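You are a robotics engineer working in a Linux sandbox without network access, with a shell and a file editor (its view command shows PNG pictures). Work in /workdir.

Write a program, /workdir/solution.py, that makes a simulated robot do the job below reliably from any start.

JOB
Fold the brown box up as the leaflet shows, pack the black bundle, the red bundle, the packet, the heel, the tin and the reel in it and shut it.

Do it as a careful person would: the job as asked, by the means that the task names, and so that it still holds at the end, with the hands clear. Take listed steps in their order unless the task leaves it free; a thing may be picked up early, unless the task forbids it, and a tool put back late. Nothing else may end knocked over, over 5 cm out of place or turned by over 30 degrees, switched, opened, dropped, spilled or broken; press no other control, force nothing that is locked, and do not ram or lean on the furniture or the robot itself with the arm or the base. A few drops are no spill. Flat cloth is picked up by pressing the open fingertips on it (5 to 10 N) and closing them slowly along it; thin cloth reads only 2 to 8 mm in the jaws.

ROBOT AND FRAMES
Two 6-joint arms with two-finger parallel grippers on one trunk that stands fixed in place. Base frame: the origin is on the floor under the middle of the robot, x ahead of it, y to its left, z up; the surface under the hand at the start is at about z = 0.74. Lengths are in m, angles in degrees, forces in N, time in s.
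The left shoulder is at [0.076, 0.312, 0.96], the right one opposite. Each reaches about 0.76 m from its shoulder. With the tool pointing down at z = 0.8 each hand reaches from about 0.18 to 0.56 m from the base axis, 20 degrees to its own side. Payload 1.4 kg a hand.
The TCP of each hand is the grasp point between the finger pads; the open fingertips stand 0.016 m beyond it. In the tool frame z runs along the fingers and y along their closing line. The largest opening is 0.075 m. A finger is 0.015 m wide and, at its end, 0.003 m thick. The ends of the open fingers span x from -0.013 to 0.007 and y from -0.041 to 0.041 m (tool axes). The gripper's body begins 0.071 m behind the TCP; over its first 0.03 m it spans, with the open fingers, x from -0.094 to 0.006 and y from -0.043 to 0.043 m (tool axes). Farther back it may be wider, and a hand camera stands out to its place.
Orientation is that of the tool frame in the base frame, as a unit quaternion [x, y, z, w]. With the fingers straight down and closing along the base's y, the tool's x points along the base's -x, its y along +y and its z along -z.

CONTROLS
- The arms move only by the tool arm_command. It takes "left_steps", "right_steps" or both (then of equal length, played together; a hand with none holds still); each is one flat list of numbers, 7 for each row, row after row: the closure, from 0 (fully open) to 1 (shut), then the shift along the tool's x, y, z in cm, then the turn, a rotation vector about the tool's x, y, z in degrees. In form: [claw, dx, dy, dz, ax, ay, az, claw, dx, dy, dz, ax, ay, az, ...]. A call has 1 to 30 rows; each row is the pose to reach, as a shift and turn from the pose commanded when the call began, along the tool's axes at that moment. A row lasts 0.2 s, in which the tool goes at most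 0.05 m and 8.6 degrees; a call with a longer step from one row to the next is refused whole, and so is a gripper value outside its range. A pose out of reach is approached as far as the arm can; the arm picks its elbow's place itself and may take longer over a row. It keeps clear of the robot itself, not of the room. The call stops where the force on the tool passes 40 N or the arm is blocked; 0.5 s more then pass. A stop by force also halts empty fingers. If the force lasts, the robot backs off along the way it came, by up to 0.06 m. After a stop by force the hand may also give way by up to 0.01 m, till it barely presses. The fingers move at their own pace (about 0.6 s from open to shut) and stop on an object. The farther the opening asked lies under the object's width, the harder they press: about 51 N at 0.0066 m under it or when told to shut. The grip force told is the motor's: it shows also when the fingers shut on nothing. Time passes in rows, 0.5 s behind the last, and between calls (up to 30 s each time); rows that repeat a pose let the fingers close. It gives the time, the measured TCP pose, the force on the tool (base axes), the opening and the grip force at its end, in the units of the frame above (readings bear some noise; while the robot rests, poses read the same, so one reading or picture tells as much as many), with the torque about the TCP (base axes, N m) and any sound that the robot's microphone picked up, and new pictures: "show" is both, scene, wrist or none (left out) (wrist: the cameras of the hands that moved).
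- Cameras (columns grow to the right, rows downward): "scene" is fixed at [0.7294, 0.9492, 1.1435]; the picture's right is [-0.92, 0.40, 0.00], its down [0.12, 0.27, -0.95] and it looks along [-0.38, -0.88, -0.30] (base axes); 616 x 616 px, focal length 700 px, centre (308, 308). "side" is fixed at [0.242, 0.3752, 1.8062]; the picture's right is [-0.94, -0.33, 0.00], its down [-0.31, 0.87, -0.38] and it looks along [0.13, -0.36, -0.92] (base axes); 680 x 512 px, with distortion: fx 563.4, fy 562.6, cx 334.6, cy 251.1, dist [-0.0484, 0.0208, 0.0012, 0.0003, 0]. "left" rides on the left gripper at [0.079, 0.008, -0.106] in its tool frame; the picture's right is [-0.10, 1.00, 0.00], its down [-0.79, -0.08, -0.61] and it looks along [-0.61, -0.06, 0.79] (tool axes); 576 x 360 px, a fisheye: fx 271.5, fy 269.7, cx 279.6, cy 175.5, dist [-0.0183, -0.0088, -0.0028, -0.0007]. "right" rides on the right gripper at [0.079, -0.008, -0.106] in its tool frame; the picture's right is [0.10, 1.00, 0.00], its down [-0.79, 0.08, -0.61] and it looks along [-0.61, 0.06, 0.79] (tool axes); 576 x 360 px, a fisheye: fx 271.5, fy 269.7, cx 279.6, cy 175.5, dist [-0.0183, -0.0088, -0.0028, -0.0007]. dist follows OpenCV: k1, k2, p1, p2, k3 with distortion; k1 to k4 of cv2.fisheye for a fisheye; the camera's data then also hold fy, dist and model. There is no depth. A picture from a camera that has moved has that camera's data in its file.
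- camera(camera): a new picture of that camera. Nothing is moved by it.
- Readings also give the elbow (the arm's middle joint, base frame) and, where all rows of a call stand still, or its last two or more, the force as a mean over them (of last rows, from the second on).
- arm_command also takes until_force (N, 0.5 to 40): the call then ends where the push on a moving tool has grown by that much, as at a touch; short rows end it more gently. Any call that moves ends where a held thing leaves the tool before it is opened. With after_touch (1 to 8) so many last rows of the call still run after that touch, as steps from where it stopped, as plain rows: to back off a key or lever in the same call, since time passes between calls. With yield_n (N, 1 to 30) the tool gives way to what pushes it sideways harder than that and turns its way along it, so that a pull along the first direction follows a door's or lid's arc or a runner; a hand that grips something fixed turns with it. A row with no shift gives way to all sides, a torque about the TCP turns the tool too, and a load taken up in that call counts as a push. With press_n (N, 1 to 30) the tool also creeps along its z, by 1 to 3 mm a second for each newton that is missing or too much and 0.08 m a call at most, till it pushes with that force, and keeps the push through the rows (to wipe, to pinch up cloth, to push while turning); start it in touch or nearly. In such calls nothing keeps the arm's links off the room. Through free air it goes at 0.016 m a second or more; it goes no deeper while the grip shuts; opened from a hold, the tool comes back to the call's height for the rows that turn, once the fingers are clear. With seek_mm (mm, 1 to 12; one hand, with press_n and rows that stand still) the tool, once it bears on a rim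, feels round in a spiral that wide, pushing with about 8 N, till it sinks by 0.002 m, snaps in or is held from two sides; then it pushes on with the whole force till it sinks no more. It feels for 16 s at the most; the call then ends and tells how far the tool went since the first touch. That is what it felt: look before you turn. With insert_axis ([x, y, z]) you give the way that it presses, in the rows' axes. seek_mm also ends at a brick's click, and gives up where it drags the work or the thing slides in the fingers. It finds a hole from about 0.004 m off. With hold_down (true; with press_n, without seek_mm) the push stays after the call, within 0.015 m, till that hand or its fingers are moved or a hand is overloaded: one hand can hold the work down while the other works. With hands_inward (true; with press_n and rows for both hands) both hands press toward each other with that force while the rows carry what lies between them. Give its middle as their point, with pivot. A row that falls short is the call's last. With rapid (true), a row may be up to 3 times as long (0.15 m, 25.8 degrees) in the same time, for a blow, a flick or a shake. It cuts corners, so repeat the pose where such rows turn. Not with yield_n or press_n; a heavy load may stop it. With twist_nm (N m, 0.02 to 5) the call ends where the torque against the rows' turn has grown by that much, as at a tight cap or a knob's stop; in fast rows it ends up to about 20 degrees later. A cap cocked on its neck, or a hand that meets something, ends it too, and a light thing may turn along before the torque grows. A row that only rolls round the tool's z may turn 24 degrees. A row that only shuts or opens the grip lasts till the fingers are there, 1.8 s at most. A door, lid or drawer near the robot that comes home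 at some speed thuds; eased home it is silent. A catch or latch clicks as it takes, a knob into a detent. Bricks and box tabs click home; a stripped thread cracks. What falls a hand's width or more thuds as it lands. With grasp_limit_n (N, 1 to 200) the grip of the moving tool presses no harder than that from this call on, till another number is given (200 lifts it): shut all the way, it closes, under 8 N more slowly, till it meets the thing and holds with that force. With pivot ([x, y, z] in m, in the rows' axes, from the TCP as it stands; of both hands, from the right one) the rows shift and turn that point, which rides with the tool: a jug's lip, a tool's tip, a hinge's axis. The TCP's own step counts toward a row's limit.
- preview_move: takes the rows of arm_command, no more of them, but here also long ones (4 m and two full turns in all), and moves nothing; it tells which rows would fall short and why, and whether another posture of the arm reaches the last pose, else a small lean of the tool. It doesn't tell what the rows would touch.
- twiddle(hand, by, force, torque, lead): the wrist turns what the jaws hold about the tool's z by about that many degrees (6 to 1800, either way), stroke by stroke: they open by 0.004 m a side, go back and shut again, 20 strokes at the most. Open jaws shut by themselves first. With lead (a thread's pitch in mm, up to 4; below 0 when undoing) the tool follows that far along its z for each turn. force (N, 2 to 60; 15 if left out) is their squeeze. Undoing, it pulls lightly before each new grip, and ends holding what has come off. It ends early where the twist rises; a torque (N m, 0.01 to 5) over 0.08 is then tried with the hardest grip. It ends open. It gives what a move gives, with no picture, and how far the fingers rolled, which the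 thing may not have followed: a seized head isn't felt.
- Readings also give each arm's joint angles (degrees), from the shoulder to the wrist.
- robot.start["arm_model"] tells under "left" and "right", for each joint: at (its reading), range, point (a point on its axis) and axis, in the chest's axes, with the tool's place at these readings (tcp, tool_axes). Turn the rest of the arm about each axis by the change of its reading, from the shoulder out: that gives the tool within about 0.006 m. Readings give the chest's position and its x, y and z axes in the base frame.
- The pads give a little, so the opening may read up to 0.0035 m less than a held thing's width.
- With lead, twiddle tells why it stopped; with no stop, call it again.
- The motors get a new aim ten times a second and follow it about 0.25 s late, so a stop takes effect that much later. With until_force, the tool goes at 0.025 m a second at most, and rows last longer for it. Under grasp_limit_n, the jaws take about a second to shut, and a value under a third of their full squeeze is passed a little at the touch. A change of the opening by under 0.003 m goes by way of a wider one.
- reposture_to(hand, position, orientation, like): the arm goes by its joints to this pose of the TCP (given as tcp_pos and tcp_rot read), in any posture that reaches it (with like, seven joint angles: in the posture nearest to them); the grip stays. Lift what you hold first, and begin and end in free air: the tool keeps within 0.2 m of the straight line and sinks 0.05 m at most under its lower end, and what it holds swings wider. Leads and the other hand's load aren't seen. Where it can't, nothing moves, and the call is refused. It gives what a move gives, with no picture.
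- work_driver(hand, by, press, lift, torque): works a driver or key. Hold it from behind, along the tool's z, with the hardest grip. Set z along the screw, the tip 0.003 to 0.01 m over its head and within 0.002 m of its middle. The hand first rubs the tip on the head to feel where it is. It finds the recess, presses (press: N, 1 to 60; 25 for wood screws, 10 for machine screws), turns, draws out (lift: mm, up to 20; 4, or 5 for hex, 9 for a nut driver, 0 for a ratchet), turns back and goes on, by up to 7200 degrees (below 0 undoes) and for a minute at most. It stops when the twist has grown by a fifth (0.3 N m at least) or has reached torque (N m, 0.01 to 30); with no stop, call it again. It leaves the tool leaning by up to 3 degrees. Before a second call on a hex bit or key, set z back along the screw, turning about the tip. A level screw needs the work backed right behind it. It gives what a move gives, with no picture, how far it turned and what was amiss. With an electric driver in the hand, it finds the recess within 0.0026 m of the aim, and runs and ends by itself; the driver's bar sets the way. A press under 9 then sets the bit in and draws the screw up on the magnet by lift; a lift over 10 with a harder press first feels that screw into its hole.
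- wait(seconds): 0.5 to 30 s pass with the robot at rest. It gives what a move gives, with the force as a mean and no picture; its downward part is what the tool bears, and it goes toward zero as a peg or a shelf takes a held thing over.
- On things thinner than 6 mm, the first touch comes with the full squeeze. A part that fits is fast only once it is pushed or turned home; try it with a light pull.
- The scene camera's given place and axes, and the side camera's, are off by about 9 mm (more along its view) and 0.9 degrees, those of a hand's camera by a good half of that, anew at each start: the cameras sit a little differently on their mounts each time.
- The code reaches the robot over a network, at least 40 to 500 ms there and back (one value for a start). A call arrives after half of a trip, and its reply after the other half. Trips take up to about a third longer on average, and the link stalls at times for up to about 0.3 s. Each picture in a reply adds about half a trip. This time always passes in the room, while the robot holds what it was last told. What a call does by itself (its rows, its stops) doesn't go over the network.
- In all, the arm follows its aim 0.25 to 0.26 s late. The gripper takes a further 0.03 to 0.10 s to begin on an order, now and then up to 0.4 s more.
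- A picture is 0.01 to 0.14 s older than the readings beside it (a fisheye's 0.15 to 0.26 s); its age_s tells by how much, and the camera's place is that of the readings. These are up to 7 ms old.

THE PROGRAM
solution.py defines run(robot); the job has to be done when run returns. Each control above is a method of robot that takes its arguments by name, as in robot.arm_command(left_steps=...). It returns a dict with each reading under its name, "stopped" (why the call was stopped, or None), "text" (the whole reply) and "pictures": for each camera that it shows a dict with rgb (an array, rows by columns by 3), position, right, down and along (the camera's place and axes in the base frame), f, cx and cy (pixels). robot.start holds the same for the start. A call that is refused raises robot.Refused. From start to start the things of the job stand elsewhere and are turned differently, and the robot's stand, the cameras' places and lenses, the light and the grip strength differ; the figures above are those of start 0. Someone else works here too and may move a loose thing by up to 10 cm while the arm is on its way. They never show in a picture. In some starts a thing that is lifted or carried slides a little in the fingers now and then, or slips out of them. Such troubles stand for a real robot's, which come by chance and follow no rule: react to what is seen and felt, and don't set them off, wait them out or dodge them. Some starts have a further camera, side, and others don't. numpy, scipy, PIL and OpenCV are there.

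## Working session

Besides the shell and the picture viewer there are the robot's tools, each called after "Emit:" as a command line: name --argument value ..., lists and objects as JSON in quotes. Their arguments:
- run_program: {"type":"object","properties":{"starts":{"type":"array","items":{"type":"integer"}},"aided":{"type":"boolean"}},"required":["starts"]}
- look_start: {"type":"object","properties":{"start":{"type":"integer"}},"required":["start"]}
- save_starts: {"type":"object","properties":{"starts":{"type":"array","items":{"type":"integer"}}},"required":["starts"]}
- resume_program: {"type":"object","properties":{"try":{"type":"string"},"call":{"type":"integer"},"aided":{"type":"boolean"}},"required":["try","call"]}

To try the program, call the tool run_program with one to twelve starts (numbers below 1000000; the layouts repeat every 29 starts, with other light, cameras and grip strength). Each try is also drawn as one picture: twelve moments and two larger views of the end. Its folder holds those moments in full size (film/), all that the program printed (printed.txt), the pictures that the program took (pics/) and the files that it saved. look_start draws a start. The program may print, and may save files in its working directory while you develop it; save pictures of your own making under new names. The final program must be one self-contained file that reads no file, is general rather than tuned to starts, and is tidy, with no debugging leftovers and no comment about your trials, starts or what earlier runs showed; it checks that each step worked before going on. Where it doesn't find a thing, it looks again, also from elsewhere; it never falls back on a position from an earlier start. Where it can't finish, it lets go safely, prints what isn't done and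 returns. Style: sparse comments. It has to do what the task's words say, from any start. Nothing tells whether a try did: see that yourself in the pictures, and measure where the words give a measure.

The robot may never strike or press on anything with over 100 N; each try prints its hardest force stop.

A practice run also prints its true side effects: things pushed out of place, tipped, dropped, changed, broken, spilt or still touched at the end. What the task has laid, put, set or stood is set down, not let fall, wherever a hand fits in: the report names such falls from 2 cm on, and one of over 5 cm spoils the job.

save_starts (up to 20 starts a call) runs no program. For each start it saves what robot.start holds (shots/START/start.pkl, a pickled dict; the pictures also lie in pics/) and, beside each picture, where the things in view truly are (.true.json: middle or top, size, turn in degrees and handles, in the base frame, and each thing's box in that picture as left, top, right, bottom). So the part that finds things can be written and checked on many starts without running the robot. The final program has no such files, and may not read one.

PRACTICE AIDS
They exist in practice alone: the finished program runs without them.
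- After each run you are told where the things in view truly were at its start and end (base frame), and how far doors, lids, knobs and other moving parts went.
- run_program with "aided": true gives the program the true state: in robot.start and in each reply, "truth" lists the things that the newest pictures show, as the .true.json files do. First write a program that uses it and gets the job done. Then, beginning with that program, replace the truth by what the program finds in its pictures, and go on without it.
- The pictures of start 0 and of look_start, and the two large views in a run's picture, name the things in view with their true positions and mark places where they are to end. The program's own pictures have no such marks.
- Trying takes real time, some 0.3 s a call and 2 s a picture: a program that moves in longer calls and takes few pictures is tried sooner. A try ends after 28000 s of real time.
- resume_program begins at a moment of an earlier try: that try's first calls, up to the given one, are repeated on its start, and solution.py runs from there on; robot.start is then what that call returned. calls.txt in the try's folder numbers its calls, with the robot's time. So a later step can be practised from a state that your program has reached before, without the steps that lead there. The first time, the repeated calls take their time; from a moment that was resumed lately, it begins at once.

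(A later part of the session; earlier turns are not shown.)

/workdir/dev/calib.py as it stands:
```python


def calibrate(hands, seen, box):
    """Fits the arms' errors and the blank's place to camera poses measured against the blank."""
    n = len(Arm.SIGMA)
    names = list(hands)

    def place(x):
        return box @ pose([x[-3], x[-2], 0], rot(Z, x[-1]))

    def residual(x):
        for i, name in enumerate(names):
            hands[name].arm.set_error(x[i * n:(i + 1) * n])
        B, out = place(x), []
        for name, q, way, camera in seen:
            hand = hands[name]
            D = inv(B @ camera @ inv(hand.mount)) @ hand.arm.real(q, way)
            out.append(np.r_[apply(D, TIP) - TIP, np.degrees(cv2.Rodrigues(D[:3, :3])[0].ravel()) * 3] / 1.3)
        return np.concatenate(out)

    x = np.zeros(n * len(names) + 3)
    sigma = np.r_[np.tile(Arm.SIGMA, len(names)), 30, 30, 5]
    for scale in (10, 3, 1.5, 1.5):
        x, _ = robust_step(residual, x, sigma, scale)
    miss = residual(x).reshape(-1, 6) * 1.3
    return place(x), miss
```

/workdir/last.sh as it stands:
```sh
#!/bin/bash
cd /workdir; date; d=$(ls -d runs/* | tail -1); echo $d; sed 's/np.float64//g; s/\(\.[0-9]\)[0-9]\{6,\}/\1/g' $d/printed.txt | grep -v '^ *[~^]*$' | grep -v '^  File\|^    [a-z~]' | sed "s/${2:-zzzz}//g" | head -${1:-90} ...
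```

Emit:
resume_program --try "030_start10" --call 59 --aided true

```text
start 10: the program crashed; ended at 701 s after 337 calls; force stops 1, the hardest at 40 N; side effects: fb box lid is still touched; picture: runs/063_start10/film.png
truly, at the start (base frame, m): brown box middle [0.392, 0.04, 0.741], turned -90.0 degrees; black bundle middle [0.257, 0.29, 0.75], turned 21.0 degrees; brown box inside top [0.393, 0.04, 0.743], turned -90.0 degrees; red bundle middle [0.434, -0.251, 0.75], turned -116.0 degrees; packet middle [0.478, 0.25, 0.751], turned 163.0 degrees; heel middle [0.68, -0.226, 0.751], turned 73.0 degrees; tin middle [0.585, -0.205, 0.75], turned -2.0 degrees; reel middle [0.565, 0.24, 0.755], turned 147.0 degrees; yellow duster middle [0.373, -0.577, 0.74]; pink sock middle [0.64, -0.682, 0.743]; brown box left front ear middle [0.287, 0.172, 0.741], turned to -0.0 degrees (shut 90.0, open 0.0); brown box left side middle [0.392, 0.171, 0.741], turned to 0.0 degrees (shut 90.0, open 0.0)
truly, at the end (base frame, m): brown box middle [0.27, -0.027, 0.741], turned -41.0 degrees; black bundle middle [0.251, -0.015, 0.753], turned 141.0 degrees; brown box inside top [0.271, -0.026, 0.743], turned -41.0 degrees; red bundle middle [0.296, -0.042, 0.753], turned -41.0 degrees; packet middle [0.197, -0.005, 0.754], turned -129.0 degrees; heel middle [0.313, -0.099, 0.754], turned -130.0 degrees; tin middle [0.35, -0.05, 0.753], turned 128.0 degrees; reel middle [0.244, 0.051, 0.758], turned 111.0 degrees; brown box wall top middle [0.221, -0.085, 0.791], turned to 85.9 degrees (shut 90.0, open 0.0); brown box lid middle [0.335, 0.049, 0.854], turned to 44.1 degrees (shut 90.0, open 0.0); brown box inner wall middle [0.223, -0.082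, 0.767], turned to 93.3 degrees (shut 90.0, open 0.0); brown box front wall middle [0.218, -0.088, 0.766], turned to 89.4 degrees (shut 90.0, open 0.0); brown box lid flap middle [0.317, 0.027, 0.932], turned to 71.0 degrees (shut 90.0, open 0.0); brown box right front ear middle [0.28, -0.136, 0.767], turned to 89.6 degrees (shut 90.0, open 0.0); brown box left lid wing middle [0.241, 0.106, 0.855], turned to 69.6 degrees (shut 90.0, open 0.0); brown box left front ear middle [0.162, -0.034, 0.767], turned to 89.6 degrees (shut 90.0, open 0.0)
truly, parts that move: brown box left front ear turns from 90 (shut) to 0 (open) degrees: -0 at the start, -1 to 143.5 on the way, 89.6 at the end; brown box left side turns from 90 (shut) to 0 (open) degrees: 0 at the start, 0 to 91.7 on the way, 89 at the end; brown box front wall turns from 90 (shut) to 0 (open) degrees: 0 at the start, -0.2 to 90.6 on the way, 89.4 at the end; brown box back wall turns from 90 (shut) to 0 (open) degrees: 0 at the start, 0 to 67.2 on the way, 52.6 at the end; brown box wall top turns from 90 (shut) to 0 (open) degrees: -0 at the start, -0.1 to 97.2 on the way, 85.9 at the end; brown box left back ear turns from 90 (shut) to 0 (open) degrees: -1 at the start, -1 to 167.6 on the way, 87.8 at the end; brown box right side turns from 90 (shut) to 0 (open) degrees: 72.2 at the start, 60.4 to 91.4 on the way, 89 at the end; brown box inner wall turns from 90 (shut) to 0 (open) degrees: -0 at the start, -0 to 101.1 on the way, 93.3 at the end
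  0.3 -0.6] F [ 1.1  0.8 -0.2] tau [-0.3 -0.7  1.7 -0.3 -0.1  0.1]
(77, 104) 30.8 0.1
#389  back~53 [0.27, -0.027, 0.741] -41.0 0 lid=44.1 walltop=85.9 lflap=71.0 innerwall=93.3 fwall=89.4 Llwing=69.6 Rside=89.0 Lfear=89.6
      left off [3.4 3.5 4.9] [ 0.2 -1.2  1.4] F [ 0.8  0.2 -0.7] tau [ 0.1  0.2 -1.6  0.1 -0.1  0. ]
      right off [-0.5 -1.4 -2.5] [-0.7  0.1  0.1] F [ 0.4 -0.6  1.2] tau [-0.3  1.5  1.2 -0.2 -0.1 -0.1]
   STOP 390 ['right'] ["right hand out of reach, approached as far as the arm can: row 2 (row 2: the arm would meet the robot's body; short by 0.005 m and 1.0 degrees)"] | []
(81, 100) 30.8 0.0
#391  back~53 [0.27, -0.027, 0.741] -41.0 0 lid=44.1 walltop=85.9 lflap=71.0 innerwall=93.3 fwall=89.4 Llwing=69.6 Rside=89.0 Lfear=89.6
      left off [3.4 3.5 4.9] [ 0.2 -1.2  1.4] F [ 0.7  0.6 -0.5] tau [ 0.1  0.2 -1.6  0.1 -0.1  0. ]
      right off [0. 0. 0.] [0. 0. 0.] F [1.  0.  1.4] tau [0.1 0.3 0.3 0.  0.  0. ]
#395 released [0.27, -0.027, 0.741] -41.0 0 lid=44.1 lflap=71.0 walltop=85.9 Llwing=69.6 innerwall=93.3 fwall=89.4 Rside=89.0 bwall=52.6
   STOP 396 ['right'] ["right hand out of reach, approached as far as the arm can: row 6 (row 6: the arm would meet the robot's body; short by 0.005 m and 3.0 degrees)"] | []
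Traceback (most recent call last):
  File "solution.py", line 1186, in run
    pack(j);j.save('i');shut(j);tuck(j)
                                ~~~~^^^
  File "solution.py", line 1180, in tuck
    j.go('right',Step(j.at('right',[-55,20,53],lean(10,20),Y),0,push=-f*Z,pace=6,rows=3));j.sense(f'press {f}',('scene',))
    ~~~~^^^^^^^^^^^^^^^^^^^^^^^^^^^^^^^^^^^^^^^^^^^^^^^^^^^^^^^^^^^^^^^^^^^^^^^^^^^^^^^^^
  File "solution.py", line 599, in go
    self.rig.move(squeeze, **{hand: list(steps)})
    ~~~~~~~~~~~~~^^^^^^^^^^^^^^^^^^^^^^^^^^^^^^^^
  File "solution.py", line 385, in move
    self.send(rows[i:i + 30], squeeze)
    ~~~~~~~~~^^^^^^^^^^^^^^^^^^^^^^^^^
  File "solution.py", line 1075, in _send1
    try: _send0(self,rows,*a)
         ~~~~~~^^^^^^^^^^^^^^
  File "solution.py", line 409, in send
    raise Stopped(str(reply["stopped"] or short))
<run_path>.Stopped: ["right hand out of reach, approached as far as the arm can: row 6 (row 6: the arm would meet the robot's body; short by 0.005 m and 3.0 degrees)"]
```

```bash
cd /workdir && ./last.sh 370 ' \(Lfear\|Rfear\|Rbear\|Lbear\|Rside\|Lside\|innerwall\)=[0-9.]*' | sed -n '/saved g/,$p'
```

```text
== saved g at call 202
#205  back~37 [0.343, 0.0, 0.743] -79.0 1 walltop=86.9 fwall=89.5 Llwing=72.3 lid=30.3 lflap=1.1
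#208 before flap back~36 [0.342, 0.0, 0.743] -79.0 1 lflap=1.1 walltop=86.9 fwall=89.5 lid=30.3 Llwing=72.3
#209 flap grip 1.9 [0.343, 0.0, 0.743] -79.0 1 lflap=26.6 walltop=86.9 fwall=89.5 lid=36.2 Llwing=72.2
#210 (24, 8, 140) [0.344, -0.001, 0.742] -80.0 1 lflap=136.2 lid=25.8 walltop=86.9 fwall=89.5 Llwing=72.2 Rlwing=70.8
#211 flap back~11 [0.344, -0.001, 0.742] -80.0 1 lflap=136.2 lid=25.8 walltop=86.9 fwall=89.5 Llwing=72.2 Rlwing=70.8
#212 (45, 40, 72) [0.344, -0.001, 0.743] -79.0 1 lflap=71.4 walltop=87.0 fwall=89.5 lid=39.2 Llwing=72.2
#216 flap back~26 lid~26 [0.344, -0.001, 0.743] -79.0 1 walltop=87.0 fwall=89.5 Llwing=72.2 lflap=71.3
#226  back~23 lid~28 back~23 lid~28 [0.348, -0.002, 0.741] -90.0 0 Llwing=72.2 Rlwing=70.8 walltop=86.4
== saved h at call 226
packet z0 1.3 zt 2.9 gap 39.8
packet gap 39.8 39.8 [-24.9  75.4   5.6] [0.7 0.5 4. ]
   -> (array([-30.,  73.,  14.]), 178.0, 0)
black bundle z0 1.8 zt 7.4 gap 31.0
   STOP 248 ['left'] stopped in row 6 (left hand): the held thing left the tool; the commanded pose is now the measured one | ['stopped in row 6 (left hand): the held thing left the tool; the commande
   STOP 256 ['left'] stopped in row 9 (left hand): the force on the tool passed its limit at 40 N (the readings are from after the stop); the commanded pose is now the measured one | ['stopped in row 
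black bundle z0 1.4 zt 7.4 gap 30.8
black bundle gap 30.8 30.4 [ 1.4 33.4 11. ] [ 1.8 -0.1  3.7]
   -> (array([-3., 28., 13.]), 92.0, 0)
  drag [-2.7 -0.5 -0.2] [-0.2 -0.3  4.6]
reel [565. 240. 755.] -> [0.509, 0.245, 0.755] 145.0 0
reel z0 1.1 zt 5.8 gap 32.5
reel gap 32.5 32.5 [39.3 75.7  8.1] [ 1.  -0.8  4.8]
   -> (array([43., 76., 18.]), 61.0, 0)
red bundle z0 -0.4 zt 6.6 gap 32.5
red bundle gap 32.5 32.5 [ 1.7 24.   6.8] [-0.8  0.4  3. ]
   -> (array([  5., -25.,  13.]), -90.0, 0)
  drag [-4.  -2.9 -3.1] [-2.1 -0.6  4.7]
tin [ 585. -205.  750.] -> [0.5, -0.216, 0.75] -1.0 0
tin z0 -0.8 zt 4.4 gap 45.9
tin gap 45.9 45.9 [33.1 76.4  5.1] [-0.2 -0.1  2.9]
   -> (array([ 34., -70.,  13.]), 79.0, 0)
  drag [-3.6 -3.  -4.5] [-1.1  0.3  5.5]
heel [ 680. -226.  751.] -> [0.502, -0.241, 0.751] 69.0 0
heel z0 -0.5 zt 4.9 gap 48.4
   OFF 351 right 28 mm 0.7 deg [ 43.8  31.6 105.   45.6  88.2 -43.5] [-1.   1.1 14.5]
   OFF 352 right 23 mm 0.7 deg [ 44.1  32.4 105.1  44.4  88.2 -43.2] [-2.3  0.9  9.9]
heel gap 48.4 48.3 [-28.7  76.8  13.5] [0.4 0.8 9.3]
   -> (array([-29., -76.,  27.]), -180.0, 42)
== saved i at call 358
#360  back~18 lid~24 back~17 lid~24 [0.349, 0.002, 0.741] -90.0 0 Llwing=72.2 Rlwing=68.3 walltop=86.4
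#362 front grip 8.7 [0.348, 0.002, 0.741] -90.0 0 walltop=86.6 fwall=89.5 bwall=17.1
#365  [0.348, 0.001, 0.742] -73.0 0 walltop=86.6 fwall=89.5 bwall=17.2
#367 behind [0.348, 0.001, 0.742] -73.0 1 walltop=86.6 fwall=89.5 Llwing=72.2 lid=24.6 lflap=71.1
#369  back~68 [0.347, 0.001, 0.742] -72.0 1 Llwing=72.0 walltop=86.6 fwall=89.5 lflap=71.1 lid=55.4
      left off [-11.6   1.3  -1.9] [-0.5  2.2 -0.4] F [ 3.3 -0.8  0.6] tau [ 1.2 -0.3  0.8  0.4  0.1  0.1]
      right off [3.3 2.2 1.1] [ 0.4 -1.2  0.4] F [-0.6  1.1 15.4] tau [-0.5  5.3  2.9  0.4  1.1 -0.1]
#373  back~67 [0.346, 0.0, 0.741] -73.0 0 Llwing=70.6 lflap=71.1 lid=55.4 Rlwing=68.3 walltop=85.9
      left off [-11.4   1.9  -2.7] [-0.1  2.3 -0.1] F [ 2.6 -1.1 -0.1] tau [ 1.1 -0.3  0.8  0.4  0.   0.1]
      right off [3.1 0.7 2.5] [ 0.3 -1.2  0.2] F [-0.2  0.5 -1.9] tau [-0.2 -0.8 -1.3  0.2 -0.1 -0.1]
#377  [0.275, -0.021, 0.741] -42.0 0 lid=49.9 Llwing=69.6 bwall=61.6 lflap=71.0 Rlwing=68.3
== saved j at call 377
#379  [0.27, -0.026, 0.741] -40.0 0 lid=47.5 Llwing=69.6 bwall=57.7 lflap=71.0 walltop=85.9 fwall=89.4
      left off [-17.8  13.9 -14.5] [3.  3.8 0.2] F [0.6 0.8 0.5] tau [ 1.   2.2  0.5 -0.1 -0.   0.1]
      right off [-5.5 -9.4 -2.5] [-2.1  1.5 -0.8] F [1.4 1.2 0.5] tau [ 0.6 -1.7  1.4 -0.2 -0.2  0.1]
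#381  [0.27, -0.027, 0.741] -41.0 0 lid=44.1 lflap=71.0 Llwing=69.6 walltop=85.9 fwall=89.4 bwall=52.6
      left off [3.9 3.2 3.9] [ 0.1 -1.4  1.3] F [ 0.4  0.3 -1.3] tau [ 0.1  0.1 -1.9  0.2 -0.1  0.1]
      right off [-4.4 -7.3 -2.2] [-1.7  1.2 -0.9] F [2.7 0.6 1.1] tau [ 0.5 -1.5  1.4 -0.1 -0.1  0.1]
(52.9, 90) 35.5 0.0
#383  [0.27, -0.027, 0.741] -41.0 0 lid=44.1 lflap=71.0 Llwing=69.6 walltop=85.9 fwall=89.4 bwall=52.6
      left off [3.8 3.3 4.2] [ 0.1 -1.3  1.4] F [ 1.2 -0.8 -1.5] tau [ 0.1  0.1 -1.7  0.2 -0.1  0. ]
      right off [ 1.2 -1.6 -3.3] [-0.6 -0.2  0.4] F [1.4 1.7 1. ] tau [-0.2 -1.6  1.5 -0.3 -0.2 -0.1]
(68, 106) 30.8 0.0
#385  [0.27, -0.027, 0.741] -41.0 0 lid=44.1 lflap=71.0 walltop=85.9 fwall=89.4 Llwing=69.6 bwall=52.6
      left off [3.4 3.5 4.1] [ 0.2 -1.2  1.4] F [ 0.4  1.3 -1.5] tau [ 0.1  0.1 -1.7  0.2 -0.1  0. ]
      right off [-2.  -2.4 -0.5] [-1.1  0.1  0.3] F [ 1.5  1.5 -0.4] tau [-0.6 -0.8  1.8 -0.4 -0.2 -0.1]
(73, 106) 30.8 0.0
#387  [0.27, -0.027, 0.741] -41.0 0 lid=44.1 lflap=71.0 walltop=85.9 fwall=89.4 Llwing=69.6 bwall=52.6
      left off [3.6 3.4 4.5] [ 0.2 -1.2  1.4] F [ 1.2  0.4 -1. ] tau [ 0.1  0.1 -1.6  0.2 -0.1  0. ]
      right off [ 0.2 -1.4  0.6] [-0.4  0.3 -0.6] F [ 1.1  0.8 -0.2] tau [-0.3 -0.7  1.7 -0.3 -0.1  0.1]
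(77, 104) 30.8 0.1
#389  back~53 [0.27, -0.027, 0.741] -41.0 0 lid=44.1 walltop=85.9 lflap=71.0 fwall=89.4 Llwing=69.6
      left off [3.4 3.5 4.9] [ 0.2 -1.2  1.4] F [ 0.8  0.2 -0.7] tau [ 0.1  0.2 -1.6  0.1 -0.1  0. ]
      right off [-0.5 -1.4 -2.5] [-0.7  0.1  0.1] F [ 0.4 -0.6  1.2] tau [-0.3  1.5  1.2 -0.2 -0.1 -0.1]
   STOP 390 ['right'] ["right hand out of reach, approached as far as the arm can: row 2 (row 2: the arm would meet the robot's body; short by 0.005 m and 1.0 degrees)"] | []
(81, 100) 30.8 0.0
#391  back~53 [0.27, -0.027, 0.741] -41.0 0 lid=44.1 walltop=85.9 lflap=71.0 fwall=89.4 Llwing=69.6
      left off [3.4 3.5 4.9] [ 0.2 -1.2  1.4] F [ 0.7  0.6 -0.5] tau [ 0.1  0.2 -1.6  0.1 -0.1  0. ]
      right off [0. 0. 0.] [0. 0. 0.] F [1.  0.  1.4] tau [0.1 0.3 0.3 0.  0.  0. ]
#395 released [0.27, -0.027, 0.741] -41.0 0 lid=44.1 lflap=71.0 walltop=85.9 Llwing=69.6 fwall=89.4 bwall=52.6
   STOP 396 ['right'] ["right hand out of reach, approached as far as the arm can: row 6 (row 6: the arm would meet the robot's body; short by 0.005 m and 3.0 degrees)"] | []
Traceback (most recent call last):
<run_path>.Stopped: ["right hand out of reach, approached as far as the arm can: row 6 (row 6: the arm would meet the robot's body; short by 0.005 m and 3.0 degrees)"]
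```

```bash
cd /workdir && wc -l dev/*.py && cat mk.sh last.sh
```

```text
   63 dev/box.py
   26 dev/calib.py
   31 dev/cam.py
  236 dev/core.py
  101 dev/dbg.py
   39 dev/dry.py
    5 dev/e1.py
   89 dev/e2.py
   96 dev/e3.py
   43 dev/fit0.py
   52 dev/flat.py
   18 dev/geo.py
  439 dev/job.py
   35 dev/kin.py
   55 dev/lib0.py
   16 dev/mkcal.py
   12 dev/mont.py
  173 dev/motion.py
   75 dev/off.py
    9 dev/t_lid.py
 1613 total
#!/bin/bash
cd /workdir; cat dev/core.py dev/motion.py dev/flat.py dev/box.py dev/calib.py dev/job.py dev/dbg.py "$@" > solution.py; python3 -c "import ast;ast.parse(open('/workdir/solution.py').read())"
#!/bin/bash
cd /workdir; date; d=$(ls -d runs/* | tail -1); echo $d; sed 's/np.float64//g; s/\(\.[0-9]\)[0-9]\{6,\}/\1/g' $d/printed.txt | grep -v '^ *[~^]*$' | grep -v '^  File\|^    [a-z~]' | sed "s/${2:-zzzz}//g" | head -${1:-90} | cut -c1-200
```

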